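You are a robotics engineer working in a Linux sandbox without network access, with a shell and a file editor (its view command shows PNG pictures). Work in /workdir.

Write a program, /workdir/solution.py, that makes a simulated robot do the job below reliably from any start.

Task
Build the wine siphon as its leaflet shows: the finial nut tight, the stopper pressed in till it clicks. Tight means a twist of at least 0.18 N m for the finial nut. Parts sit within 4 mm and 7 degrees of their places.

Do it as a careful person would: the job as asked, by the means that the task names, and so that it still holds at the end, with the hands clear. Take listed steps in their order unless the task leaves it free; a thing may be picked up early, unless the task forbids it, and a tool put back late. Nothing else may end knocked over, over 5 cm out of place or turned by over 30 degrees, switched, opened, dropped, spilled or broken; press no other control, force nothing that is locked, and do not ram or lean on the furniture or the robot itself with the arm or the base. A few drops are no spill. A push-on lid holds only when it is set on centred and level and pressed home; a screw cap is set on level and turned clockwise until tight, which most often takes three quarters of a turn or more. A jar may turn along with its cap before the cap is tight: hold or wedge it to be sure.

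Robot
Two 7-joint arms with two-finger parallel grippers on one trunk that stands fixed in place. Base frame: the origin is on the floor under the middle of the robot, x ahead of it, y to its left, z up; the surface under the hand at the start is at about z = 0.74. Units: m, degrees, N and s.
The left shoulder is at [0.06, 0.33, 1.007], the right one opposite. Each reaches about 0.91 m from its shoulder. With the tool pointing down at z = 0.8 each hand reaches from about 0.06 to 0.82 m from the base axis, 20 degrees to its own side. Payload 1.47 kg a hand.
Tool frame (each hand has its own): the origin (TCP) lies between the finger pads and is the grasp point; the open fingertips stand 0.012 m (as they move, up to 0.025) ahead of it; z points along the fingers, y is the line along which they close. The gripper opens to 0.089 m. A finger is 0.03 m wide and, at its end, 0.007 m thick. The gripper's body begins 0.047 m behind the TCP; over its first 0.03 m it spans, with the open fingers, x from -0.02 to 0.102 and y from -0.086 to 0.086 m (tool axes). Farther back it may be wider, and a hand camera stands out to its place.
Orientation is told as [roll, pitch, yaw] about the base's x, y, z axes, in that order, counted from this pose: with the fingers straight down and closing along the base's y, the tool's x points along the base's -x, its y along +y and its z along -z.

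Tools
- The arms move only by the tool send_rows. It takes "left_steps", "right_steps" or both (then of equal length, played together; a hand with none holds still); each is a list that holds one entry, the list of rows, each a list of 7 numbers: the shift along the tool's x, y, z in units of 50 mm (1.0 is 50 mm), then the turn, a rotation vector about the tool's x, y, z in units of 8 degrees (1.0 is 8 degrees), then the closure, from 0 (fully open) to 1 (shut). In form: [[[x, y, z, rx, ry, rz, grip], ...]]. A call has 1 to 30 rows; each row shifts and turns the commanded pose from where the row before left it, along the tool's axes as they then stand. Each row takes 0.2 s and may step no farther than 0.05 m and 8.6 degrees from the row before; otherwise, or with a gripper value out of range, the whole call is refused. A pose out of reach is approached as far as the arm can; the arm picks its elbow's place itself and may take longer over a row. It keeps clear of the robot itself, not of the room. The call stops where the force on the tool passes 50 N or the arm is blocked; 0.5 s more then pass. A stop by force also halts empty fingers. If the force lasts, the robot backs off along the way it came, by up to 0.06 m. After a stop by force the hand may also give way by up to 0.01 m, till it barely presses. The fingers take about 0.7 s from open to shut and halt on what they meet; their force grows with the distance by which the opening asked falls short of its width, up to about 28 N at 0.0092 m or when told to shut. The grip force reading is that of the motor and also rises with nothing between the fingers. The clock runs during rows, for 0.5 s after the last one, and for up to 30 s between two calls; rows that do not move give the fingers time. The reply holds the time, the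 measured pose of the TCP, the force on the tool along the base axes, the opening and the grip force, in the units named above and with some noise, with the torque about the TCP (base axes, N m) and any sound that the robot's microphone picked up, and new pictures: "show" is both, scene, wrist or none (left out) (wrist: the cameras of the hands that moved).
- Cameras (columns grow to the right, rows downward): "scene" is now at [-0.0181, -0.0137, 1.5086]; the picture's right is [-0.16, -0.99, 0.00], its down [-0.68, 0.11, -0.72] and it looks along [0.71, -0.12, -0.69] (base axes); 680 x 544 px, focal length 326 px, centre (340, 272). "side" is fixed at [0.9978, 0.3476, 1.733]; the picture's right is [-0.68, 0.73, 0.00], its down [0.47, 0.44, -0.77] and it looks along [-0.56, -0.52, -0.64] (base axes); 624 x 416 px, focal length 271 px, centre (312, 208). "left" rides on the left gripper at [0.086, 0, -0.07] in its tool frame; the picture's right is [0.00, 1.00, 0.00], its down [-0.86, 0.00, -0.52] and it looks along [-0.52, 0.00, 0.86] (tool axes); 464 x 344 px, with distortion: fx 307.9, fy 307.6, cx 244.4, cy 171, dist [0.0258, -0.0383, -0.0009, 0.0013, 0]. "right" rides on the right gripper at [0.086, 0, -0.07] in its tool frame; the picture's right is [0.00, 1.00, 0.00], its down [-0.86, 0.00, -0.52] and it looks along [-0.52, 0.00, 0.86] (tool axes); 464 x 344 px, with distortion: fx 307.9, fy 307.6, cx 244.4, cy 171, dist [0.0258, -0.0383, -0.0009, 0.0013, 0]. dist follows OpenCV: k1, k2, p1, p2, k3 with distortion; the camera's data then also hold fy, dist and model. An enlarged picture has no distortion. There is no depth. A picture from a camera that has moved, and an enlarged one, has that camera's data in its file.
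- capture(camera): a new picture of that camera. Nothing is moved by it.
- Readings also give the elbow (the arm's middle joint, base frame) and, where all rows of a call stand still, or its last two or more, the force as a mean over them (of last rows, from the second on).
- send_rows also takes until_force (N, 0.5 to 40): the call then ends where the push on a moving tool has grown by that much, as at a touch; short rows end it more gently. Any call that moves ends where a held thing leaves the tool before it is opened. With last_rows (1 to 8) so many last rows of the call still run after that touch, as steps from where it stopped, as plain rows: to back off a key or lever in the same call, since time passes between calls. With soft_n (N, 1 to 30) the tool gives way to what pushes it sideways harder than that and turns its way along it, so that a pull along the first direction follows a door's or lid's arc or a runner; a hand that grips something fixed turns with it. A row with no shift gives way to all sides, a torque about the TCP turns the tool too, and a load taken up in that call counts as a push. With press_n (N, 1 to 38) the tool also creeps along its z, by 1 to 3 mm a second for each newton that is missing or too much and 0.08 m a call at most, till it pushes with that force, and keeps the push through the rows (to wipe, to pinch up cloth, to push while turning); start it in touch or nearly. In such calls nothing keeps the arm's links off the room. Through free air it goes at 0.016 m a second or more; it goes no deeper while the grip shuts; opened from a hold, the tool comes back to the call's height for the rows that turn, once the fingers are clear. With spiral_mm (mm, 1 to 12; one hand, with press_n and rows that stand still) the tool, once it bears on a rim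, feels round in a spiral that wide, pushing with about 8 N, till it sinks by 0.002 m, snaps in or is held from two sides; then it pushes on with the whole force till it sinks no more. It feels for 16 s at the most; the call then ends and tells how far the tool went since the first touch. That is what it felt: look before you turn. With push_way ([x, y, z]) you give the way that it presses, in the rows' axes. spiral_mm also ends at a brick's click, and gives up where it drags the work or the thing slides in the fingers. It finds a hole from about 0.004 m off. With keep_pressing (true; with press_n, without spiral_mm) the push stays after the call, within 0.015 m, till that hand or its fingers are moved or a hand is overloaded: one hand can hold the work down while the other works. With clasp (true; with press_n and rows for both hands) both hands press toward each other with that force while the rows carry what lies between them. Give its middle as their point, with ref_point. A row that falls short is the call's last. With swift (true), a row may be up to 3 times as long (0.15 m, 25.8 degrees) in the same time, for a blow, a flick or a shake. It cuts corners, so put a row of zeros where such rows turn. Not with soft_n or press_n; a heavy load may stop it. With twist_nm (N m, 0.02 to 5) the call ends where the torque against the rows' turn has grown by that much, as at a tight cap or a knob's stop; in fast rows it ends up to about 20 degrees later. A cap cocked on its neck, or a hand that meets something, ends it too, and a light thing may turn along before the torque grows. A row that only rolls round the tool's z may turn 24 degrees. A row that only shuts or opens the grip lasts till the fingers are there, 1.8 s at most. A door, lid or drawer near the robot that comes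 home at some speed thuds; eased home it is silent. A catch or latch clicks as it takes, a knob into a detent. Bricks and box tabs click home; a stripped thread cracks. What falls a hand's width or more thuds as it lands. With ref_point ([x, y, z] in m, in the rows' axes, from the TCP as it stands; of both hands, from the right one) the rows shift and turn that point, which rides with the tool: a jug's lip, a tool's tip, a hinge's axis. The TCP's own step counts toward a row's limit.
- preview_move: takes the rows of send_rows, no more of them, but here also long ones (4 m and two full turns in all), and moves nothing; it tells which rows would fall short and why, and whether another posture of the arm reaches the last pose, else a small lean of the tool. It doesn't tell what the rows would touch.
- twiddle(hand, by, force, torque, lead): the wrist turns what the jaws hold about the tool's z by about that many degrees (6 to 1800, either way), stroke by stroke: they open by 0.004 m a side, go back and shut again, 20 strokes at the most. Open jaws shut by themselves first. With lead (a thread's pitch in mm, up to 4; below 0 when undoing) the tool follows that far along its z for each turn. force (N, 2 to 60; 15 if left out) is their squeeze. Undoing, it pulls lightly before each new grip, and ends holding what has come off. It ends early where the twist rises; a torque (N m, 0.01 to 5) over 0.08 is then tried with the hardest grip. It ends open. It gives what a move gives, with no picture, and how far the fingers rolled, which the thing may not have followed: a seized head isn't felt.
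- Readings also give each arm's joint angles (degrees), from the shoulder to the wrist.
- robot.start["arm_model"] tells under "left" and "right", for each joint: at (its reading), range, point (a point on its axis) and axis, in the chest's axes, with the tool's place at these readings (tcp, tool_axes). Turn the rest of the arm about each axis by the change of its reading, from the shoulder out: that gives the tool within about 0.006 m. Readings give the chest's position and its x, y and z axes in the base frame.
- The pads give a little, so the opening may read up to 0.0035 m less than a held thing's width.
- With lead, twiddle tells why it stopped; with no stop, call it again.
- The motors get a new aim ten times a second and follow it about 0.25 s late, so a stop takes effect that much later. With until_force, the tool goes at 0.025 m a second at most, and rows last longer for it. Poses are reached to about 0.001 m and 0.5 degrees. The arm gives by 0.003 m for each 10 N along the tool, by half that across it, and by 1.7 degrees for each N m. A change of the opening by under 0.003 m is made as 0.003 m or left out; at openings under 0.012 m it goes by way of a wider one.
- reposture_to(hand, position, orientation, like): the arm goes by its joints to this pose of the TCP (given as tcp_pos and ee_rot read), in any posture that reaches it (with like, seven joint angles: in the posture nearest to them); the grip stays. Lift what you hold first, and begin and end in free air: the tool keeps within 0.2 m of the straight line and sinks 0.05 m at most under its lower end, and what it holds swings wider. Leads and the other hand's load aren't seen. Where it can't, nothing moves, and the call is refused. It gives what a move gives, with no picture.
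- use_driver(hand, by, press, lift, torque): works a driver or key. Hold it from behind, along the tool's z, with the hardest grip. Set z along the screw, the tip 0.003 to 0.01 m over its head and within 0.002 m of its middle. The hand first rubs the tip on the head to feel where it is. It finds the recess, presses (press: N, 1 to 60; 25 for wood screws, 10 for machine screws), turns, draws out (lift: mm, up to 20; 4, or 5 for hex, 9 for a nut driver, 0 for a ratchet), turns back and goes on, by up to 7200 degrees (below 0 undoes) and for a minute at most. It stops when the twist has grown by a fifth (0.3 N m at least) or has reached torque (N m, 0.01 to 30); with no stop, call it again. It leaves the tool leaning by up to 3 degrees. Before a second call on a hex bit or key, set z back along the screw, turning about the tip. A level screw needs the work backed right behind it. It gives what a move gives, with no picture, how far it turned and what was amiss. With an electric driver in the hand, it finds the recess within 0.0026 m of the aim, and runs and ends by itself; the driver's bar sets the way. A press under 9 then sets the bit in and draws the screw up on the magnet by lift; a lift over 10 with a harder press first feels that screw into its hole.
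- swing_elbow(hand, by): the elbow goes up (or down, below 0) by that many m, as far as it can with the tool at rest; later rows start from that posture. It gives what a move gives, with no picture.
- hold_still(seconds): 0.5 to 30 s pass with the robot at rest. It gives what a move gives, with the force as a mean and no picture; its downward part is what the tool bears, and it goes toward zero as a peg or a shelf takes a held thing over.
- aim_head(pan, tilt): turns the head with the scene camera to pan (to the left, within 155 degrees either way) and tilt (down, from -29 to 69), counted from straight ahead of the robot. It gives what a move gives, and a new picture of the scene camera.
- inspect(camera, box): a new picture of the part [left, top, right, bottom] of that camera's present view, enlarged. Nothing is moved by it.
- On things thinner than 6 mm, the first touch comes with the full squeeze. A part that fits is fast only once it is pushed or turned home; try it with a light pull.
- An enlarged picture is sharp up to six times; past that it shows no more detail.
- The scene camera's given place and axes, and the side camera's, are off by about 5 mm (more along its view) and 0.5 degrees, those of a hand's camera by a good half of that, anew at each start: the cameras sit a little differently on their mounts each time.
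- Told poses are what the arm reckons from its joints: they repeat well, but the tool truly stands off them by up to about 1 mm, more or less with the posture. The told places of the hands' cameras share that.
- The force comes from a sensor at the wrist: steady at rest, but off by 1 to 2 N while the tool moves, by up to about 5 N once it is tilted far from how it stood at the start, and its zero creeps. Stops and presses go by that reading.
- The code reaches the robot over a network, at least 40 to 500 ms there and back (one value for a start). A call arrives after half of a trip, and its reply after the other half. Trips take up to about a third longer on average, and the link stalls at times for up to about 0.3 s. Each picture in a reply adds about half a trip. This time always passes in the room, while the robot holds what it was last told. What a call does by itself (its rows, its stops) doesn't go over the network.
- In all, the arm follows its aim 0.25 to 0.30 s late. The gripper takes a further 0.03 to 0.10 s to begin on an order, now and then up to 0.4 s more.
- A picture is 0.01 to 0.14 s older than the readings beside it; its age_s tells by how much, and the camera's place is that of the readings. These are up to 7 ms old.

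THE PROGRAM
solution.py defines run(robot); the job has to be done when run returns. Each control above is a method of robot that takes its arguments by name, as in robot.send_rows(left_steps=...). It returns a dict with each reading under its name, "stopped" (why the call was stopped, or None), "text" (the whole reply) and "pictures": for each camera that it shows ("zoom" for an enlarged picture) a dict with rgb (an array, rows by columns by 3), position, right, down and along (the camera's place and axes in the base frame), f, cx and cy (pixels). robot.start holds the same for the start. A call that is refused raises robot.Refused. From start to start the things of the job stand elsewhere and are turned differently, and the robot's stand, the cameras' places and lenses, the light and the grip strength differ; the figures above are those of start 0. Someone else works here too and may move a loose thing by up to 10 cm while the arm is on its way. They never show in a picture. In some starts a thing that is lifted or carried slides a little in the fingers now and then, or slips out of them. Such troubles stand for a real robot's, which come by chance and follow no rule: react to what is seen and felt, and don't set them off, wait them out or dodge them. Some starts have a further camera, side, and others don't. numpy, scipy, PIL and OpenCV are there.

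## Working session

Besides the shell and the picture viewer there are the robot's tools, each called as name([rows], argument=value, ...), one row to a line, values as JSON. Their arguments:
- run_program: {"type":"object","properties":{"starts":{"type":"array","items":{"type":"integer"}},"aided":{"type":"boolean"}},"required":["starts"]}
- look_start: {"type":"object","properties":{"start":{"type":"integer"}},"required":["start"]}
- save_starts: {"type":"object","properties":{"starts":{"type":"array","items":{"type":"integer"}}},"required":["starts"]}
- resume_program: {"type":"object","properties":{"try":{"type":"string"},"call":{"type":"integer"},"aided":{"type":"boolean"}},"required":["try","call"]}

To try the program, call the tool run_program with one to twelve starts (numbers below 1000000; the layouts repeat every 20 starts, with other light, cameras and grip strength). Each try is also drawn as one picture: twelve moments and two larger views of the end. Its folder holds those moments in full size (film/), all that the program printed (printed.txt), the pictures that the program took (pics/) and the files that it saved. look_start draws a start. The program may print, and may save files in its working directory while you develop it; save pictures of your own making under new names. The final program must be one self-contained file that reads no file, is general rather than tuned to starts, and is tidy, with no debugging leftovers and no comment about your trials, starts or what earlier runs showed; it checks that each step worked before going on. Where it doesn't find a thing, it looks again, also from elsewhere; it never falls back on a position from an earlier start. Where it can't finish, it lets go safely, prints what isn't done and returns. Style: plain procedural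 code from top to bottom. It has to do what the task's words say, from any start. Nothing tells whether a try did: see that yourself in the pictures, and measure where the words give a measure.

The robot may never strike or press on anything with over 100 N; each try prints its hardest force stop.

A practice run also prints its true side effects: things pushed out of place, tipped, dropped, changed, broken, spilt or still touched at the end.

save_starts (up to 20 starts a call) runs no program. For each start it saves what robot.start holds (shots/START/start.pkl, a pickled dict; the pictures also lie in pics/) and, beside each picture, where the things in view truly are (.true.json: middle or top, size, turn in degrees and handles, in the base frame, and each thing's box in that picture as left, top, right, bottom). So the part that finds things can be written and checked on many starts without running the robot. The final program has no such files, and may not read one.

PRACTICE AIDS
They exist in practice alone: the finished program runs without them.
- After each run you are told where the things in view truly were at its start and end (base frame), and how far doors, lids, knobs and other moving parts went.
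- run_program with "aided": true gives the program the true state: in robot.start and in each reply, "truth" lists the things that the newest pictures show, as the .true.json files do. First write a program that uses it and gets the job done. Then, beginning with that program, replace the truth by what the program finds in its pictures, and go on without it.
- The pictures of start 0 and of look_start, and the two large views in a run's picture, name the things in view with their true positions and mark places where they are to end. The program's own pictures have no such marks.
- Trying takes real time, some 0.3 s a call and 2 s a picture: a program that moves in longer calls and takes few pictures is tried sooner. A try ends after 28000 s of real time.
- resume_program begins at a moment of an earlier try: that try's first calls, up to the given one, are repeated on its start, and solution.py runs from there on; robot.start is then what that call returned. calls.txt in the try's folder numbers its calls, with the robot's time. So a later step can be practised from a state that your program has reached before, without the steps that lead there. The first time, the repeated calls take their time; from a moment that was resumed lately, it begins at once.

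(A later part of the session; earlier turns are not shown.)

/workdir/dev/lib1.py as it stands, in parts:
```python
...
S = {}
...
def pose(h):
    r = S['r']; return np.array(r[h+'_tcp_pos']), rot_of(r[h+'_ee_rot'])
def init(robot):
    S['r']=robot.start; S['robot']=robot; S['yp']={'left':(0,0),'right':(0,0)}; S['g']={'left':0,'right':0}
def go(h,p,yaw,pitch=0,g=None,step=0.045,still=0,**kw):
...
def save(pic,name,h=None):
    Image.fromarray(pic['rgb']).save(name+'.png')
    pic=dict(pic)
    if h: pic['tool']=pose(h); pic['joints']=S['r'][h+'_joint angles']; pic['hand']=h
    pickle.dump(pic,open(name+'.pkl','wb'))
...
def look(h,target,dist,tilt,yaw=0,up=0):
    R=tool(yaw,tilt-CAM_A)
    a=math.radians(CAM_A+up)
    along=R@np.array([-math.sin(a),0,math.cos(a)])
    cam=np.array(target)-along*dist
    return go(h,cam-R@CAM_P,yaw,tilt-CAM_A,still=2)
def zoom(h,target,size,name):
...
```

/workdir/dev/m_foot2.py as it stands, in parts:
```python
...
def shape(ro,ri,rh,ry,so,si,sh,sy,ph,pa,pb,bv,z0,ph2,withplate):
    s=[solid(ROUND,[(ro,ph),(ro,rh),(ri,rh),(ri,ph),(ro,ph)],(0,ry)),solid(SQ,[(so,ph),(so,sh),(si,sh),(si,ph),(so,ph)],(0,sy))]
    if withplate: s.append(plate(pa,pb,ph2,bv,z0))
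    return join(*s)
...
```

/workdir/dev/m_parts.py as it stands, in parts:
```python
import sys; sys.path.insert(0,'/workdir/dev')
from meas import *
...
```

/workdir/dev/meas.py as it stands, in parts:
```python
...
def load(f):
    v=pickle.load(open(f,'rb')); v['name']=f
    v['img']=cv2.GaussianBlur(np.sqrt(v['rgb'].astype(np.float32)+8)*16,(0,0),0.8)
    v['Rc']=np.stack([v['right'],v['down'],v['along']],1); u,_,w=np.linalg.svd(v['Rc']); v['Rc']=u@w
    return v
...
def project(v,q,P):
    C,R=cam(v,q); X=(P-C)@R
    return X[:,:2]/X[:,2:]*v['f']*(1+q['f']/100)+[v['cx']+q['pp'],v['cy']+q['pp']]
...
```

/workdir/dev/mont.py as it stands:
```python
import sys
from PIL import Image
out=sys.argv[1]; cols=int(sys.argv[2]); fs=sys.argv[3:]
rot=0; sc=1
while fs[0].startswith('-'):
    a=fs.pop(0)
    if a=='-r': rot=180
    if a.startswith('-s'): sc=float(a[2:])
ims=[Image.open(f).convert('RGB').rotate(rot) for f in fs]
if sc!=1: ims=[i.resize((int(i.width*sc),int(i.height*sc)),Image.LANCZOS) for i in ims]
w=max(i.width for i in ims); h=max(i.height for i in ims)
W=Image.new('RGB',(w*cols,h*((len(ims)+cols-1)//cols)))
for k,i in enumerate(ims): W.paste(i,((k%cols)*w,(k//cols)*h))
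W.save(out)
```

run_program(starts=[2], aided=true)

```text
start 2: the program ran to its end; ended at 162 s after 98 calls; force stops 4, the hardest at 53 N; side effects: none; picture: runs/005_start2/film.png
truly, at the start (base frame, m): copper drip dish middle [0.354, 0.126, 0.747], turned 99.0 degrees; stoneware tasting cup middle [0.424, 0.245, 0.764], turned 48.0 degrees; square iron post middle [0.51, 0.129, 0.813], turned -95.0 degrees; ring arm middle [0.403, -0.231, 0.746], turned 96.0 degrees; iron vine leaf middle [0.389, -0.059, 0.746], turned 163.0 degrees; cork ring middle [0.454, -0.498, 0.749], turned 151.0 degrees; siphon flask middle [0.524, 0.303, 0.823], turned 85.0 degrees; ice tube middle [0.517, 0.223, 0.786], turned 85.0 degrees; finial nut middle [0.508, -0.378, 0.753], turned -90.0 degrees; tube stopper middle [0.514, 0.176, 0.757], turned 85.0 degrees; parts holder middle [0.517, 0.221, 0.768], turned -95.0 degrees; siphon foot middle [0.53, -0.09, 0.768], turned -90.0 degrees; tap leaflet middle [0.711, 0.13, 0.873], turned 90.0 degrees; siphon leaflet middle [0.707, -0.348, 0.873], turned -88.0 degrees
truly, at the end (base frame, m): copper drip dish middle [0.354, 0.126, 0.747], turned 99.0 degrees; stoneware tasting cup middle [0.424, 0.245, 0.764], turned 48.0 degrees; square iron post middle [0.503, 0.126, 0.813], turned -95.0 degrees; ring arm middle [0.403, -0.231, 0.746], turned 96.0 degrees; iron vine leaf middle [0.389, -0.059, 0.746], turned 163.0 degrees; cork ring middle [0.454, -0.498, 0.749], turned 151.0 degrees; siphon flask middle [0.524, 0.302, 0.823], turned 84.0 degrees; ice tube middle [0.515, 0.223, 0.786], turned 82.0 degrees; finial nut middle [0.508, -0.378, 0.753], turned -90.0 degrees; tube stopper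 middle [0.511, 0.177, 0.757], turned 84.0 degrees; parts holder middle [0.515, 0.221, 0.768], turned -96.0 degrees; siphon foot middle [0.53, -0.09, 0.768], turned -90.0 degrees; tap leaflet middle [0.711, 0.13, 0.873], turned 90.0 degrees
commanded pose is now the measured one [135.3, -29.0, -113.4, 122.1, -34.1, 49.1, -142.9]
tube stopper [0.524, 0.1746, 0.8437] [-1.8, -1.2, -5.0] F [-1.2, 1.1, 3.3] T [-0.2, -0.04, -0.03] gap 0.0445 0.1 stopped in row 6 (left hand): the force on the tool passed its limit at 50 N (the readings are from after the stop); the commanded pose is now the measured one ["left joints allow a turn about the tool's z of", 'stops so far', 'stopped in row 6 (left hand)']
SHORT left [0.514 0.176 0.78 ] [0.531  0.1694 0.8419] 2.3 stopped in row 3 (left hand): the force on the tool passed its limit at 53 N (the readings are from after the stop); the commanded pose is now the measured one [137.1, -30.5, -114.2, 120.7, -36.3, 49.4, -141.1]
 shut [0.531, 0.1694, 0.8419] [-1.3, -1.9, -5.0] F [0.0, 0.6, 0.2] T [-0.07, 0.0, 0.0] gap 0.0179 0.0 stopped in row 3 (left hand): the force on the tool passed its limit at 53 N (the readings are from after the stop); the commanded pose is now the measured one ["left joints allow a turn about the tool's z of", 'stops so far', 'stopped in row 3 (left hand)']
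 up [0.5138, 0.1763, 0.8401] [0.3, -0.2, -4.9] F [1.0, 0.0, 0.5] T [0.0, 0.06, 0.03] gap 0.0 22.6 None ['left_mean force', 'right_mean force', "left joints allow a turn about the tool's z of", 'stops so far']
  rest [0.5138, 0.1763, 0.8401] [0.3, -0.2, -5.0] F [1.0, -0.3, 0.6] T [0.01, 0.04, 0.04] gap 0.0 22.8 None ['left_mean force', 'right_mean force', 'stops so far']
stopper_side [143, 122, 347, 326] 1.71 times (348, 464, 3) [58.2, -57.4, -11.5, 174.3, -66.2, 12.1, -118.2]
stopper_tip [215, 191, 276, 252] 5.71 times (348, 464, 3) [58.2, -57.4, -11.5, 174.3, -66.2, 12.1, -118.2]
SHORT left [0.514 0.176 0.778] [0.5153 0.1778 0.8313] 0.4 stopped in row 5 (left hand): the force on the tool changed by as much as was asked; the commanded pose now lies on the row's line, as far along as the tool got [137.2, -28.3, -115.6, 123.4, -34.3, 48.7, -142.2]
 back [0.5153, 0.1778, 0.8313] [-0.3, -0.2, -5.0] F [-0.2, 0.2, 0.1] T [-0.05, -0.03, -0.01] gap 0.0 22.8 stopped in row 5 (left hand): the force on the tool changed by as much as was asked; the commanded pose now lies on the row's line, as far along as the tool got ["left joints allow a turn about the tool's z of", 'stops so far', 'stopped in row 5 (left hand)']
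0.99 times; it has an f, cx and cy of its own
0.99 times; it has an f, cx and cy of its own
0.99 times; it has an f, cx and cy of its own
0.99 times; it has an f, cx and cy of its own
```

```bash
cd /workdir/runs/005_start2; sed 's/\["left.*//; s/\["right.*//; s/\[.left_mean.*//; s/stopped in row/STOP/; s/the force on the tool changed by as much.*//' printed.txt | grep -v SHORT | cut -c1-200 | head -90; python3 ../../dev/mont.py /tmp/a.png 4 post_side.png post_tip.png post_hand.png tube_hand.png flask_side.png flask_tip.png flask_mid.png flask_top.png tube_side.png tube_tip.png flask_hand.png own_45_0.png grip_45_0.png grip_135_0.png grip_135_1.png grip_45_1.png
```

```text
above [0.4001, -0.3797, 0.775] [0.0, 0.0, 0.3] F [0.1, 0.4, -0.2] T [-0.06, 0.01, 0.0] gap 0.0888 0.0 None 
touch 0.00 [0.4006, -0.3798, 0.7529] [0.0, 0.0, -0.2] F [-0.2, 0.2, -0.1] T [-0.03, -0.03, 0.0] gap 0.0888 0.0 STOP 13 (right hand): 
  rest [0.4007, -0.3797, 0.7529] [0.0, 0.0, -0.2] F [-0.2, 0.1, -0.2] T [-0.01, -0.03, 0.0] gap 0.0888 0.1 None 
above [0.3992, -0.3798, 0.7747] [0.0, 0.0, -0.2] F [0.2, 0.6, -0.3] T [-0.09, 0.03, 0.0] gap 0.0759 0.0 None 
touch 0.15 [0.4007, -0.3798, 0.7577] [-0.1, 0.0, 0.3] F [-0.1, 0.4, 1.4] T [-0.1, 0.03, -0.02] gap 0.0759 0.1 STOP 11 (right hand): 
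  rest [0.4007, -0.3799, 0.7577] [-0.1, 0.0, 0.3] F [0.1, 0.6, 1.2] T [-0.11, 0.03, 0.0] gap 0.0759 0.4 None 
above [0.3993, -0.3802, 0.7745] [-0.1, 0.0, -0.2] F [0.4, -0.2, -0.1] T [0.02, 0.06, -0.01] gap 0.0619 0.1 None 
touch 0.30 [0.3996, -0.3803, 0.7612] [-0.2, 0.0, 0.2] F [-0.4, 0.5, 1.1] T [-0.12, -0.02, -0.02] gap 0.0619 0.3 STOP 9 (right hand): 
  rest [0.3996, -0.3803, 0.7612] [-0.1, 0.0, 0.3] F [0.1, 0.5, 1.2] T [-0.13, -0.04, 0.0] gap 0.0619 0.0 None 
above [0.3999, -0.3794, 0.7746] [0.1, 0.0, -0.2] F [-0.5, 0.3, 0.0] T [-0.05, -0.07, 0.0] gap 0.044 0.1 None 
touch 0.50 [0.3999, -0.38, 0.7641] [0.0, 0.0, -0.3] F [0.0, 0.0, 0.5] T [-0.05, 0.0, 0.0] gap 0.044 0.0 STOP 7 (right hand): 
  rest [0.3999, -0.3797, 0.7641] [0.0, 0.0, -0.2] F [-0.1, -0.2, 0.4] T [-0.01, -0.02, 0.0] gap 0.044 0.0 None 
above [0.4, -0.3803, 0.7749] [0.0, 0.0, 0.3] F [-0.2, 0.2, -0.3] T [-0.04, -0.02, -0.01] gap 0.026 0.1 None 
touch 0.70 [0.4, -0.3804, 0.7656] [0.0, 0.0, -0.2] F [-0.1, 0.3, -0.2] T [-0.05, -0.02, 0.0] gap 0.026 0.0 STOP 7 (right hand): 
  rest [0.4, -0.3803, 0.7656] [0.0, 0.0, -0.2] F [-0.2, 0.2, 0.1] T [-0.04, -0.02, 0.0] gap 0.026 0.0 None 
above [0.4003, -0.3805, 0.7748] [0.0, 0.0, 0.3] F [0.2, 0.2, 0.0] T [-0.03, 0.02, 0.0] gap 0.0132 0.1 None 
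touch 0.85 [0.4004, -0.3801, 0.7656] [0.0, 0.0, -0.2] F [0.2, 0.0, 0.2] T [-0.06, -0.02, 0.01] gap 0.0132 0.4 STOP 7 (right hand): 
  rest [0.4003, -0.3799, 0.7656] [0.0, 0.0, -0.2] F [0.1, 0.1, 0.3] T [-0.05, 0.01, 0.01] gap 0.0132 0.1 None 
above [0.4003, -0.3796, 0.7743] [0.0, 0.0, -0.2] F [-0.1, 0.0, 0.0] T [-0.01, -0.01, -0.01] gap 0.0 21.0 None 
touch 1.00 [0.3999, -0.38, 0.7646] [0.0, 0.0, 0.3] F [-0.2, -0.2, 0.2] T [-0.02, -0.03, 0.0] gap 0.0 21.6 STOP 7 (right hand): 
  rest [0.3999, -0.3798, 0.7646] [0.0, 0.0, 0.3] F [-0.2, 0.0, 0.1] T [-0.02, -0.04, 0.01] gap 0.0 21.3 None 
time: 41.1
left_tcp_pos: [0.4393, 0.1468, 1.0345]
left_ee_rot: [0.0, 0.0, 0.2]
left_wrist_force: [0.0, 0.0, -0.1]
left_mean force: [-0.01, 0.07, -0.16]
left_torque: [0.0, 0.02, -0.01]
left_finger_gap: 0.0888
left_gripper_force: 0.2
left_joint angles: [40.1, -11.4, -13.1, 117.6, -2.7, 73.6, -151.7]
left_elbow: [0.0619, 0.3441, 1.3039]
right_tcp_pos: [0.3999, -0.3798, 0.7646]
right_ee_rot: [0.0, 0.0, 0.3]
right_wrist_force: [-0.2, 0.0, 0.1]
right_mean force: [-0.11, -0.02, 0.11]
right_torque: [-0.02, -0.04, 0.01]
right_finger_gap: 0.0
right_gripper_force: 21.3
right_joint angles: [82.0, -35.9, -98.0, 150.1, -60.2, 42.1, -145.9]
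right_elbow: [0.0872, -0.5129, 1.24]
chest position: [0.0001, 0.0001, 1.0069]
chest axes: [[1.0, 0.0, 0.0], [0.0, 1.0, 0.0], [0.0, 0.0, 1.0]]
head pan, tilt: [-7.6, 57.3]
square iron post [0.5106, 0.1288, 0.8505] [0.0, -0.4, -5.4] F [-0.2, 0.0, 0.0] T [0.0, -0.03, -0.01] gap 0.0356 0.0 None 
 shut [0.5104, 0.1285, 0.8495] [0.0, 0.1, -4.9] F [-0.2, 0.0, 0.5] T [-0.07, -0.03, 0.0] gap 0.014 28.1 None 
 up [0.5102, 0.1292, 0.9098] [0.1, 0.1, -4.9] F [0.0, 0.0, -1.7] T [0.0, -0.01, -0.01] gap 0.014 27.9 None 
  rest [0.5102, 0.1293, 0.9098] [0.1, 0.1, -4.9] F [0.0, 0.1, -1.7] T [-0.01, -0.01, -0.01] gap 0.014 28.1 None 
post_side [142, 85, 348, 290] 1.70 times (348, 464, 3) [58.2, -57.4, -11.5, 174.2, -66.2, 12.0, -118.2]
post_tip [214, 119, 275, 180] 5.71 times (348, 464, 3) [58.2, -57.4, -11.5, 174.2, -66.2, 12.0, -118.2]
 back [0.5108, 0.1287, 0.8496] [0.0, -0.1, -4.8] F [-0.9, 1.2, 3.2] T [0.08, 0.03, -0.01] gap 0.014 28.0 None 
siphon flask [0.5238, 0.3034, 0.8943] [0.1, 0.0, -5.0] F [-0.3, 0.0, 0.1] T [0.0, -0.04, -0.01] gap 0.0624 0.1 None 
 shut [0.5244, 0.3029, 0.8955] [-0.1, 0.0, -4.9] F [-0.9, -0.3, 0.1] T [-0.04, -0.04, -0.01] gap 0.0308 28.2 None 
 up [0.5236, 0.3033, 0.9545] [-0.1, 0.0, -4.9] F [-0.1, 0.0, -1.9] T [0.0, -0.01, -0.01] gap 0.0308 28.1 None 
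  rest [0.5236, 0.3033, 0.9545] [-0.1, 0.0, -4.9] F [-0.1, 0.0, -2.0] T [0.01, -0.01, -0.01] gap 0.0308 27.8 None 
flask_side [142, 62, 348, 268] 1.69 times (348, 464, 3) [58.2, -57.3, -11.5, 174.2, -66.2, 12.0, -118.2]
flask_tip [215, 75, 274, 134] 5.92 times (348, 464, 3) [58.2, -57.3, -11.5, 174.2, -66.2, 12.0, -118.2]
flask_mid [194, 103, 296, 206] 3.38 times (348, 464, 3) [58.2, -57.3, -11.5, 174.2, -66.2, 12.0, -118.2]
flask_top [210, 180, 281, 252] 4.83 times (348, 464, 3) [58.2, -57.3, -11.5, 174.2, -66.2, 12.0, -118.2]
 back [0.524, 0.3025, 0.8957] [0.0, -0.3, -5.0] F [-0.4, 0.4, 0.9] T [0.03, -0.09, 0.01] gap 0.0308 27.7 STOP 16 (left hand): 
ice tube [0.522, 0.2164, 0.8518] [1.1, -1.0, -5.1] F [0.0, 0.5, 1.3] T [-0.09, 0.01, -0.01] gap 0.0535 0.0 STOP 5 (left hand): the force on the tool passed its limit at 50 N (the readings are from aft
 shut [0.5277, 0.2288, 0.8522] [1.1, -0.8, -4.5] F [-0.6, 0.5, 0.9] T [-0.04, -0.09, -0.01] gap 0.0064 0.3 STOP 3 (left hand): the force on the tool passed its limit at 52 N (the readings are from aft
 up [0.5161, 0.2212, 0.8874] [0.0, -0.1, -5.3] F [-0.3, 0.6, 0.0] T [-0.08, -0.04, 0.0] gap 0.0 23.2 None 
  rest [0.5161, 0.2213, 0.8874] [0.0, -0.1, -5.3] F [-0.4, 0.5, -0.2] T [-0.07, -0.05, -0.01] gap 0.0 22.4 None 
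tube_side [142, 96, 348, 302] 1.69 times (348, 464, 3) [58.2, -57.4, -11.5, 174.2, -66.2, 12.0, -118.2]
tube_tip [214, 141, 276, 203] 5.61 times (348, 464, 3) [58.2, -57.4, -11.5, 174.2, -66.2, 12.0, -118.2]
 back [0.5171, 0.2222, 0.8514] [-0.4, 0.0, -5.0] F [-0.3, 0.3, 0.7] T [-0.03, -0.01, 0.0] gap 0.0 22.5 STOP 12 (left hand): 
tube stopper [0.524, 0.1746, 0.8437] [-1.8, -1.2, -5.0] F [-1.2, 1.1, 3.3] T [-0.2, -0.04, -0.03] gap 0.0445 0.1 STOP 6 (left hand): the force on the tool passed its limit at 50 N (the readings are fr
 shut [0.531, 0.1694, 0.8419] [-1.3, -1.9, -5.0] F [0.0, 0.6, 0.2] T [-0.07, 0.0, 0.0] gap 0.0179 0.0 STOP 3 (left hand): the force on the tool passed its limit at 53 N (the readings are from after th
 up [0.5138, 0.1763, 0.8401] [0.3, -0.2, -4.9] F [1.0, 0.0, 0.5] T [0.0, 0.06, 0.03] gap 0.0 22.6 None 
  rest [0.5138, 0.1763, 0.8401] [0.3, -0.2, -5.0] F [1.0, -0.3, 0.6] T [0.01, 0.04, 0.04] gap 0.0 22.8 None 
stopper_side [143, 122, 347, 326] 1.71 times (348, 464, 3) [58.2, -57.4, -11.5, 174.3, -66.2, 12.1, -118.2]
stopper_tip [215, 191, 276, 252] 5.71 times (348, 464, 3) [58.2, -57.4, -11.5, 174.3, -66.2, 12.1, -118.2]
 back [0.5153, 0.1778, 0.8313] [-0.3, -0.2, -5.0] F [-0.2, 0.2, 0.1] T [-0.05, -0.03, -0.01] gap 0.0 22.8 STOP 5 (left hand): 
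0.99 times; it has an f, cx and cy of its own
0.99 times; it has an f, cx and cy of its own
0.99 times; it has an f, cx and cy of its own
0.99 times; it has an f, cx and cy of its own
```

View /tmp/a.png

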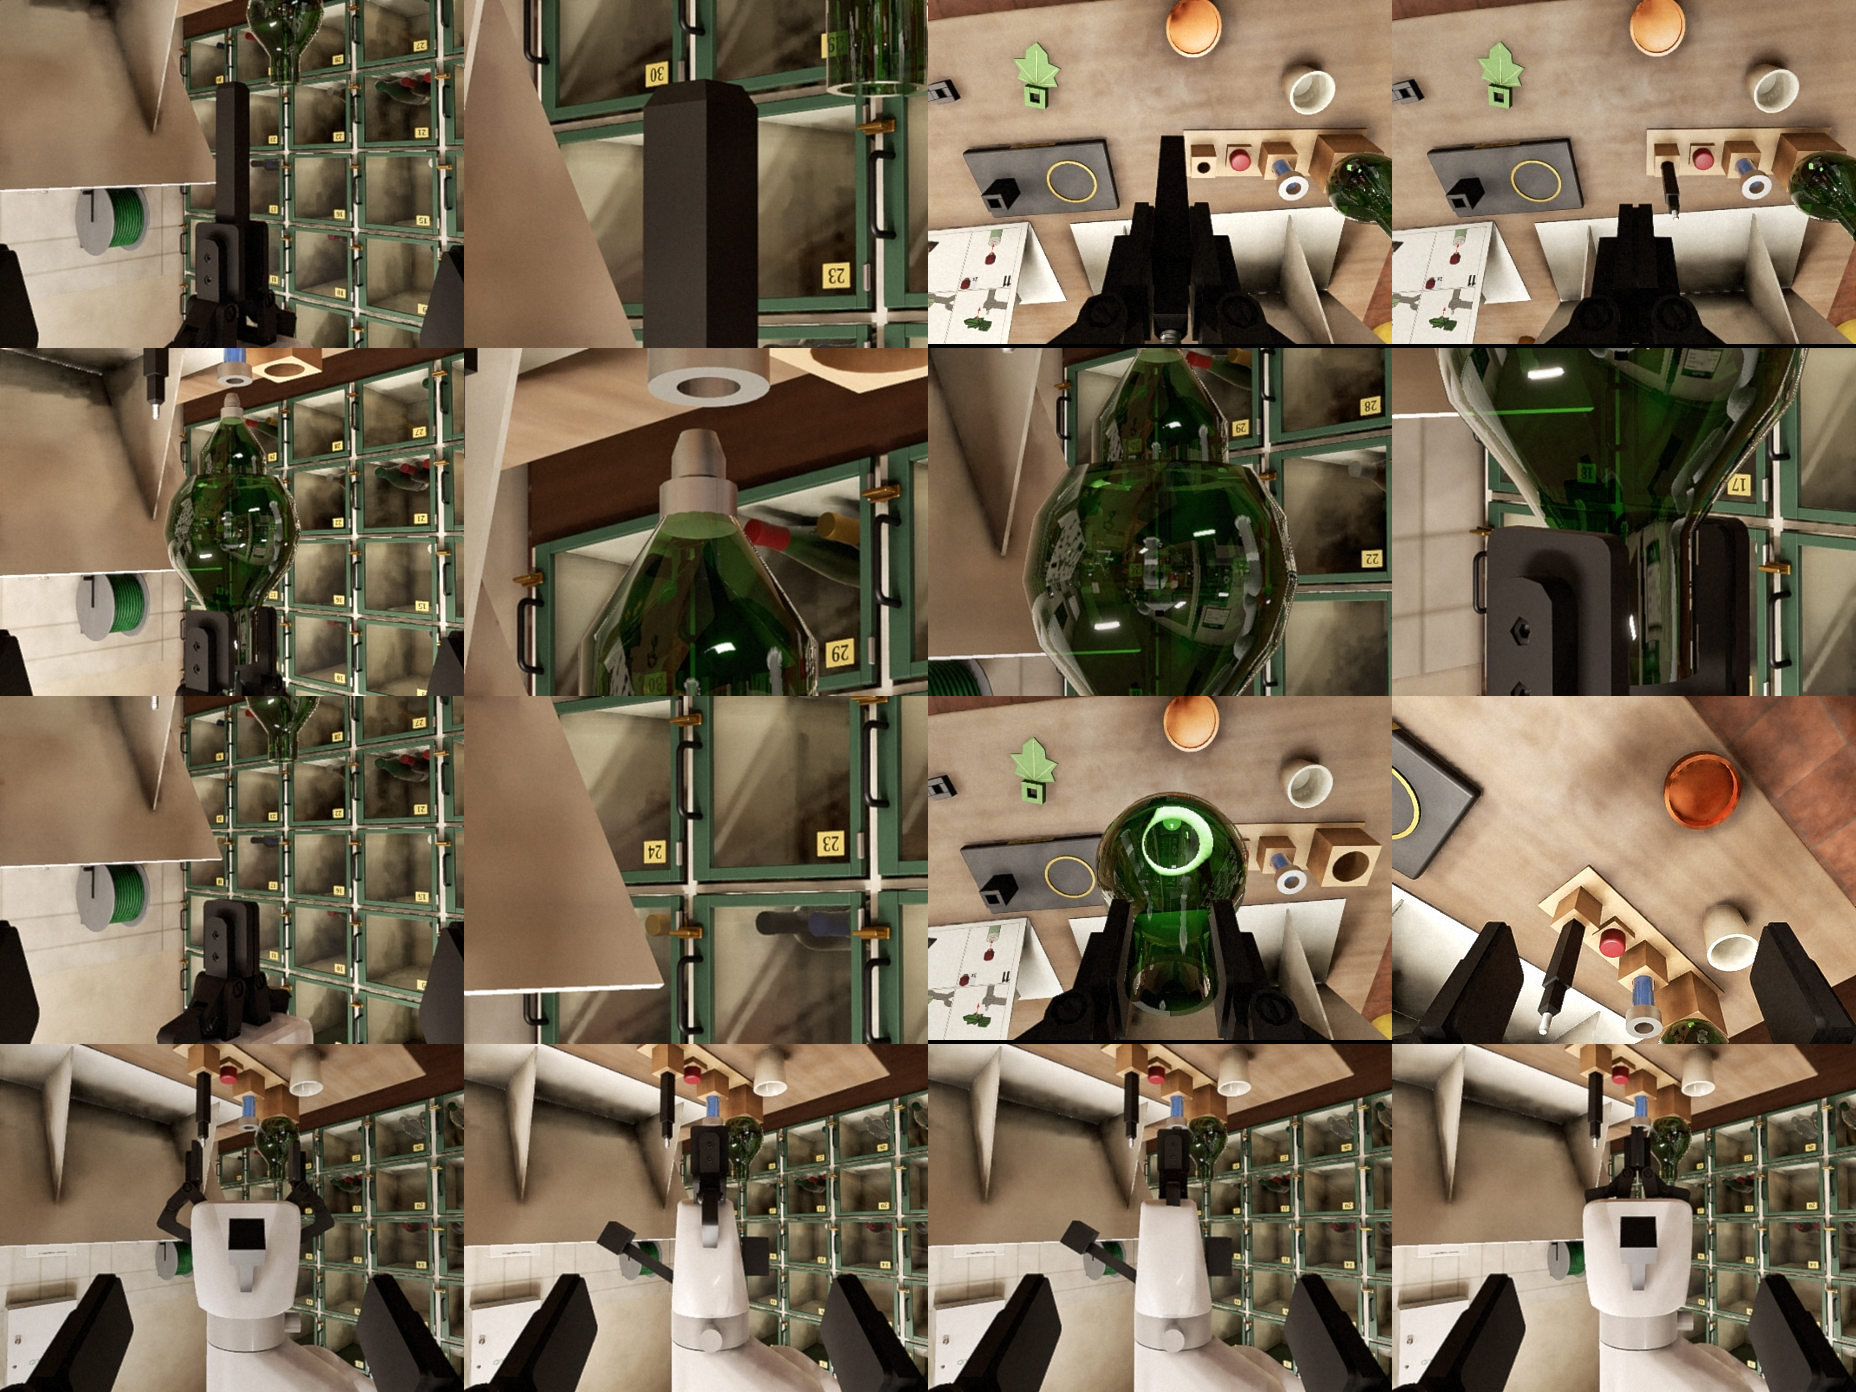

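```bash
cd /workdir; cat > dev/rect.py <<'EOF'
import sys; sys.path.insert(0,'/workdir/dev')
from meas import *
def rectify(v,q,o,ex,ey,xr,yr,s,grid=10,gamma=0.6):
    xs=np.arange(xr[0],xr[1],1/s); ys=np.arange(yr[1],yr[0],-1/s); X,Y=np.meshgrid(xs,ys)
    P=o+X.reshape(-1,1)*ex/1000+Y.reshape(-1,1)*ey/1000; uv=project(v,q,P).reshape(*X.shape,2).astype(np.float32)
    im=cv2.remap(v['rgb'],uv[...,0],uv[...,1],cv2.INTER_CUBIC); im=(255*(im/255)**gamma).astype(np.uint8)
    for x in range(math.ceil(xr[0]/grid)*grid,xr[1],grid):
        c=int((x-xr[0])*s); im[::3,c]=(255,0,255); 
        if (x//grid)%2==0: cv2.putText(im,str(x),(c-8,12),0,0.4,(0,255,255),1)
    for y in range(math.ceil(yr[0]/grid)*grid+grid,yr[1],grid):
        c=int((yr[1]-y)*s); im[c,::3]=(255,0,255)
        if (y//grid)%2==0: cv2.putText(im,str(y),(0,c+4),0,0.4,(0,255,255),1)
    return im
EOF
python3 - <<'EOF'
import sys; sys.path.insert(0,'/workdir/dev')
from rect import *
D='/workdir/runs/005_start2/'
q=pickle.load(open('/workdir/dev/cal004.pkl','rb'))['right']
ims=[]
for n,ax in(('grip_45_0',1),('grip_45_1',1),('grip_135_0',0)):
    p,R=pickle.load(open(D+n+'.pose','rb')); v=load(D+n+'.pkl')
    ims.append(rectify(v,q,p,R[:,ax],-R[:,2],(-110,120),(-40,210),2.6))
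a=np.hstack(ims)
v=load(D+'flask_side.pkl'); p,R=load(D+'flask_hand.pkl')['tool']
b=[rectify(load(D+n+'.pkl'),q,p,v['right'],np.array([0,0,1.]),(-50,50),(-160,15),4,gamma=0.7) for n in('flask_side','flask_mid','flask_tip')]
p,R=load(D+'post_hand.pkl')['tool']
b.append(rectify(load(D+'post_side.pkl'),q,p,v['right'],np.array([0,0,1.]),(-50,50),(-125,50),4))
b=np.hstack(b); b=np.pad(b,((0,0),(0,a.shape[1]-b.shape[1]),(0,0)))
cv2.imwrite('/tmp/a.png',np.vstack([a,b])[...,::-1])
EOF
```

```text
(no output)
```

View /tmp/a.png

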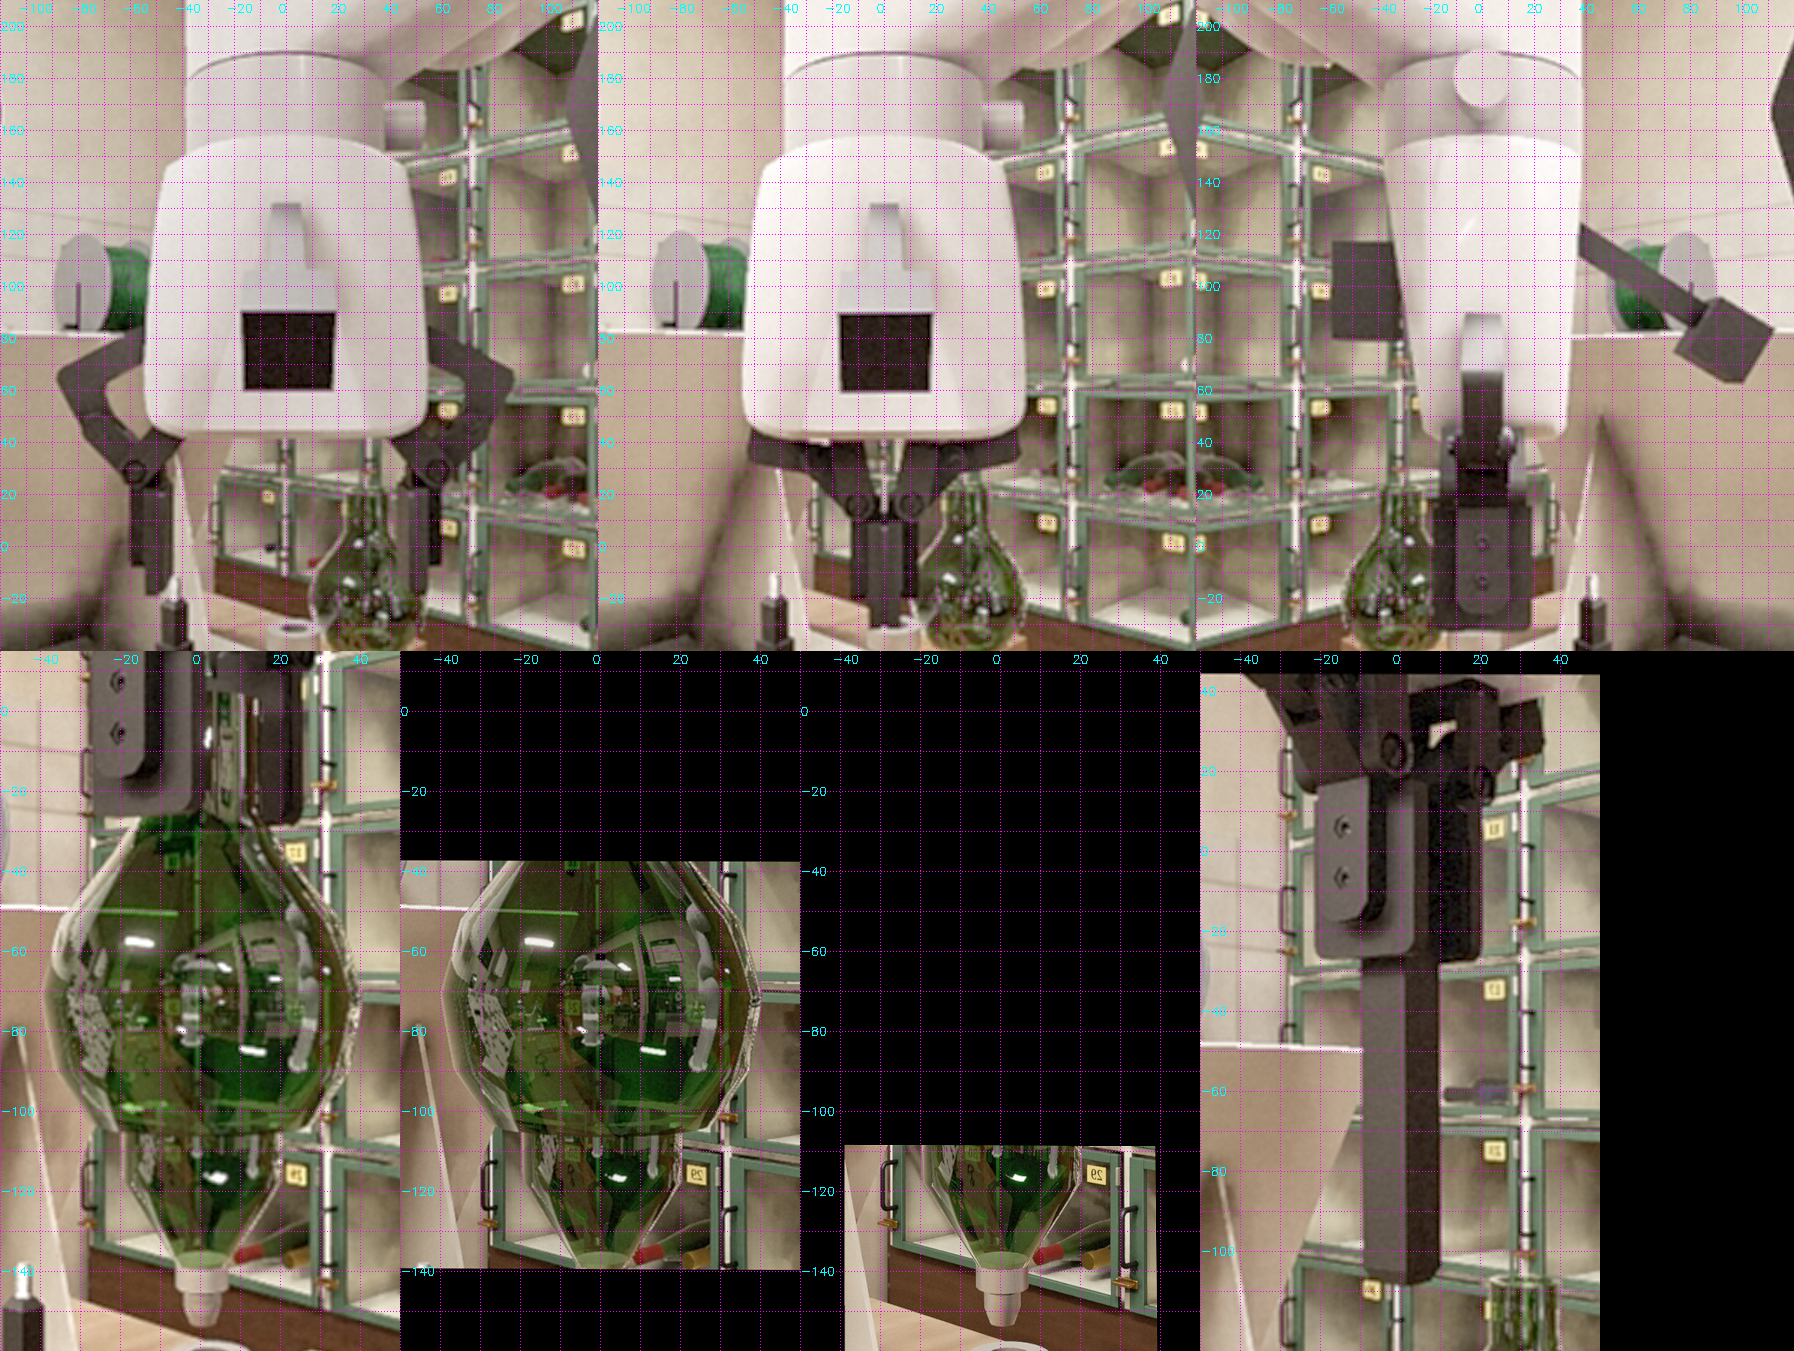

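```bash
cd /workdir; cat >> dev/lib1.py <<'EOF'
def st(tag,h):
    r=S['r']; std=set(S['robot'].start)|{'left_mean force','right_mean force','stops so far',"left joints allow a turn about the tool's z of","right joints allow a turn about the tool's z of",'truth'}
    print(tag,r[h+'_tcp_pos'],r[h+'_ee_rot'],'F',r[h+'_wrist_force'],'T',r[h+'_torque'],'gap',r[h+'_finger_gap'],(r['stopped'] or '')[:90],{k:r[k] for k in r if k not in std and not k.startswith('stopped')})
def grip(h,gap):
    g=float(np.clip(1-gap/0.0888,0,1)); S['g'][h]=g; S['r']=S['robot'].send_rows(**{h+'_steps':[[[0,0,0,0,0,0,g]]*2]})
def tr(names):
    r=S['robot'].capture(camera='scene')
    for t in r['truth']:
        if any(n in t['name'] for n in names): print('   TRUE',t['name'],t['centre'],t['yaw'],t['tilt'],t['foot_top_z'],{k:v for k,v in t.items() if k not in('name','centre','size','yaw','tilt','foot_top_z')})
def shot(h,name):
    r=S['robot'].inspect(camera=h,box=[60,70,428,344]); save(r['pictures']['zoom'],name,h)
def pick(h,p,yaw,gap,pitch=0,high=0.95,name=None):
    q,_=pose(h); go(h,[q[0],q[1],max(q[2],high)],*S['yp'][h]); grip(h,gap)
    go(h,[p[0],p[1],high],yaw,pitch); go(h,[p[0],p[1],p[2]+0.03],yaw,pitch); go(h,p,yaw,pitch,step=0.004,until_force=6); st('down',h)
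    grip(h,0); st('shut',h); go(h,[p[0],p[1],p[2]+0.02],yaw,pitch,step=0.01); go(h,[p[0],p[1],high],yaw,pitch,still=3); st('lift',h)
    if name: shot(h,name+'_held')
def put(h,p,yaw,gap,pitch=0,high=0.95,above=0.02,f=4,name=None,release=True):
    go(h,[p[0],p[1],high],yaw,pitch); go(h,[p[0],p[1],p[2]+above],yaw,pitch,still=2); st('hover',h)
    if name: shot(h,name+'_hover')
    go(h,[p[0],p[1],p[2]-0.004],yaw,pitch,step=0.002,until_force=f); print('want',np.round(p,4)); st('put',h)
    q,_=pose(h)
    if q[2]>p[2]+0.002:
        S['r']=S['robot'].send_rows(**{h+'_steps':[[[0,0,0,0,0,0,1]]*5]},press_n=8,spiral_mm=4); st('spiral',h); print(S['r']['text'].split('\n')[-2:])
    if release:
        q,_=pose(h); grip(h,gap); st('open',h); go(h,[q[0],q[1],high],yaw,pitch)
EOF
cat dev/lib1.py > solution.py; cat >> solution.py <<'EOF'
def run(robot):
    init(robot)
    T={t['name'].split()[-1]:t for t in robot.start['truth']}
    C={k:np.array(t['centre']) for k,t in T.items()}
    go('right',[0.35,-0.45,1.0],-20)
    h='left'; F=np.array([0.530,-0.0888,0])
    pick(h,[*C['dish'][:2],0.767],10,0.075,name='dish'); put(h,F+[0,0.04,0.783],10,0.066,name='dish'); tr(['dish'])
    pick(h,[*C['cup'][:2],0.792],10,0.062,name='cup'); put(h,F+[0,0.04,0.812],10,0.056,name='cup'); tr(['dish','cup'])
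    pick(h,[*C['post'][:2],0.85],-5,0.035,name='post',high=0.96); put(h,F+[0,-0.05,0.861],0,0.03,above=0.05,name='post',high=0.97); tr(['post'])
    go('left',[0.35,0.3,1.0],10)
    h='right'; F=np.array([0.5297,-0.0907,0])
    u=np.array([math.cos(math.radians(96)),math.sin(math.radians(96)),0]); hub=np.array([0.3970,-0.1765,0.7675])
    pick(h,hub-u*0.033,96-180,0.03,name='arm'); put(h,F+[0,-0.05+0.033,0.7675+0.016+0.101],-270,0.022,above=0.045,name='arm',high=0.96); tr(['post','arm'])
    u=np.array([math.cos(math.radians(163.3)),math.sin(math.radians(163.3)),0]); hub=np.array([0.4125,-0.0670,0.770])
    pick(h,hub,163.3-180,0.04,name='leaf',high=0.96); put(h,F+[0,-0.05,0.770+0.016+0.113],-270,0.034,above=0.035,name='leaf',high=0.96); tr(['post','arm','leaf'])
    go(h,[0.45,-0.3,0.97],-30)
    look(h,F+[0,-0.02,0.87],0.25,70,-10); zoom(h,F+[0,-0.02,0.87],0.15,'side1'); zoom(h,F+[0,-0.05,0.875],0.05,'side2')
EOF
```

```text
(no output)
```

run_program(starts=[2], aided=true)

```text
start 2: the program ran to its end; ended at 197 s after 92 calls; force stops 0; side effects: none; picture: runs/006_start2/film.png
truly, at the start (base frame, m): copper drip dish middle [0.354, 0.126, 0.747], turned 99.0 degrees; stoneware tasting cup middle [0.424, 0.245, 0.764], turned 48.0 degrees; square iron post middle [0.51, 0.129, 0.813], turned -95.0 degrees; ring arm middle [0.403, -0.231, 0.746], turned 96.0 degrees; iron vine leaf middle [0.389, -0.059, 0.746], turned 163.0 degrees; cork ring middle [0.454, -0.498, 0.749], turned 151.0 degrees; siphon flask middle [0.524, 0.303, 0.823], turned 85.0 degrees; ice tube middle [0.517, 0.223, 0.786], turned 85.0 degrees; finial nut middle [0.508, -0.378, 0.753], turned -90.0 degrees; tube stopper middle [0.514, 0.176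, 0.757], turned 85.0 degrees; parts holder middle [0.517, 0.221, 0.768], turned -95.0 degrees; siphon foot middle [0.53, -0.09, 0.768], turned -90.0 degrees; tap leaflet middle [0.711, 0.13, 0.873], turned 90.0 degrees; siphon leaflet middle [0.707, -0.348, 0.873], turned -88.0 degrees
truly, at the end (base frame, m): copper drip dish middle [0.53, -0.05, 0.763], turned 98.0 degrees; stoneware tasting cup middle [0.531, -0.05, 0.784], turned 47.0 degrees; square iron post middle [0.529, -0.14, 0.824], turned -91.0 degrees; ring arm middle [0.53, -0.084, 0.861], turned -91.0 degrees; iron vine leaf middle [0.529, -0.164, 0.874], turned -91.0 degrees; cork ring middle [0.454, -0.498, 0.749], turned 151.0 degrees; siphon flask middle [0.524, 0.303, 0.823], turned 85.0 degrees; ice tube middle [0.517, 0.223, 0.786], turned 85.0 degrees; finial nut middle [0.508, -0.378, 0.753], turned -90.0 degrees; tube stopper middle [0.513, 0.176, 0.757], turned 85.0 degrees; siphon foot middle [0.529, -0.09, 0.768], turned -91.0 degrees; parts holder middle [0.517, 0.221, 0.768], turned -95.0 degrees; tap leaflet middle [0.711, 0.13, 0.873], turned 90.0 degrees; siphon leaflet middle [0.707, -0.348, 0.873], turned -88.0 degrees
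head pan, tilt: [-7.6, 57.3]']
open [0.529, -0.1087, 0.8841] [0.2, 0.7, 90.4] F [-0.1, 0.4, 0.1] T [-0.06, -0.02, 0.01] gap 0.0216  {}
SHORT right [ 0.5294 -0.1079  0.96  ] [ 0.53   -0.1013  0.9571] 1.4 None [48.6, 10.8, -24.5, 106.6, 5.4, 62.8, 111.1]
   TRUE square iron post [0.529, -0.14, 0.824] -91.0 1 [0.756, 0.891] {}
   TRUE ring arm [0.529, -0.084, 0.86] -91.0 4 [0.849, 0.871] {}
SHORT right [ 0.4125 -0.067   0.77  ] [ 0.4137 -0.0655  0.7708] 0.2 None [49.3, 15.6, -12.1, 134.8, 6.5, 30.0, -131.5]
down [0.4137, -0.0655, 0.7708] [0.1, 0.0, -16.5] F [0.3, 0.7, -0.2] T [-0.09, 0.04, 0.0] gap 0.0395  {}
shut [0.4137, -0.0655, 0.7709] [0.1, 0.1, -16.4] F [0.3, 0.4, 0.1] T [-0.07, 0.06, 0.01] gap 0.0241  {}
lift [0.4133, -0.0662, 0.9603] [-0.3, 0.4, -16.9] F [-0.1, 0.1, -1.0] T [-0.02, -0.03, -0.01] gap 0.0241  {}
hover [0.5296, -0.1411, 0.9336] [0.1, -0.3, 89.7] F [0.3, 0.4, -1.3] T [-0.05, 0.04, 0.0] gap 0.0241  {}
SHORT right [ 0.5297 -0.1407  0.895 ] [ 0.53   -0.1407  0.9108] 0.3 stopped in row 14 (right hand): the force on the tool changed by as much as was asked; the commanded pose now lies on the row's line, as far along as the tool got [35.7, 10.7, -14.5, 113.7, 3.1, 56.2, 109.5]
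want [ 0.5297 -0.1407  0.899 ]
put [0.53, -0.1407, 0.9108] [0.2, 0.1, 90.2] F [0.1, 0.1, 0.1] T [0.01, 0.01, 0.01] gap 0.0241 stopped in row 14 (right hand): the force on the tool changed by as much as was asked; the {}
spiral [0.5301, -0.1399, 0.9018] [0.5, -0.1, 90.0] F [-0.6, 0.8, 2.0] T [0.03, 0.05, 0.0] gap 0.0241 stopped in row 5 (right hand): it sank and bears again, or is held from two sides; the com {'the right tool went since the first touch': [-0.0003, 0.0005, -0.0091]}
['head pan, tilt: [-7.6, 57.3]', 'stopped in row 5 (right hand): it sank and bears again, or is held from two sides; the commanded pose is now the measured one']
open [0.5301, -0.14, 0.9006] [0.5, -0.1, 90.1] F [0.2, 0.3, -0.1] T [-0.04, 0.03, 0.01] gap 0.0344  {}
   TRUE square iron post [0.529, -0.14, 0.824] -91.0 1 [0.756, 0.891] {}
   TRUE ring arm [0.53, -0.084, 0.861] -91.0 4 [0.85, 0.871] {}
   TRUE iron vine leaf [0.529, -0.164, 0.874] -91.0 14 [0.859, 0.889] {}
   TRUE siphon leaflet [0.707, -0.348, 0.873] -88.0 0 [0.74, 1.005] {}
   TRUE tap leaflet [0.711, 0.13, 0.873] 90.0 0 [0.74, 1.005] {}
side1 [152, 78, 337, 264] 1.87 times (348, 464, 3) [37.1, -19.8, 8.3, 148.1, -49.5, 38.9, -88.3]
side2 [178, 148, 238, 209] 5.70 times (348, 464, 3) [37.1, -19.8, 8.3, 148.1, -49.5, 38.9, -88.3]
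```

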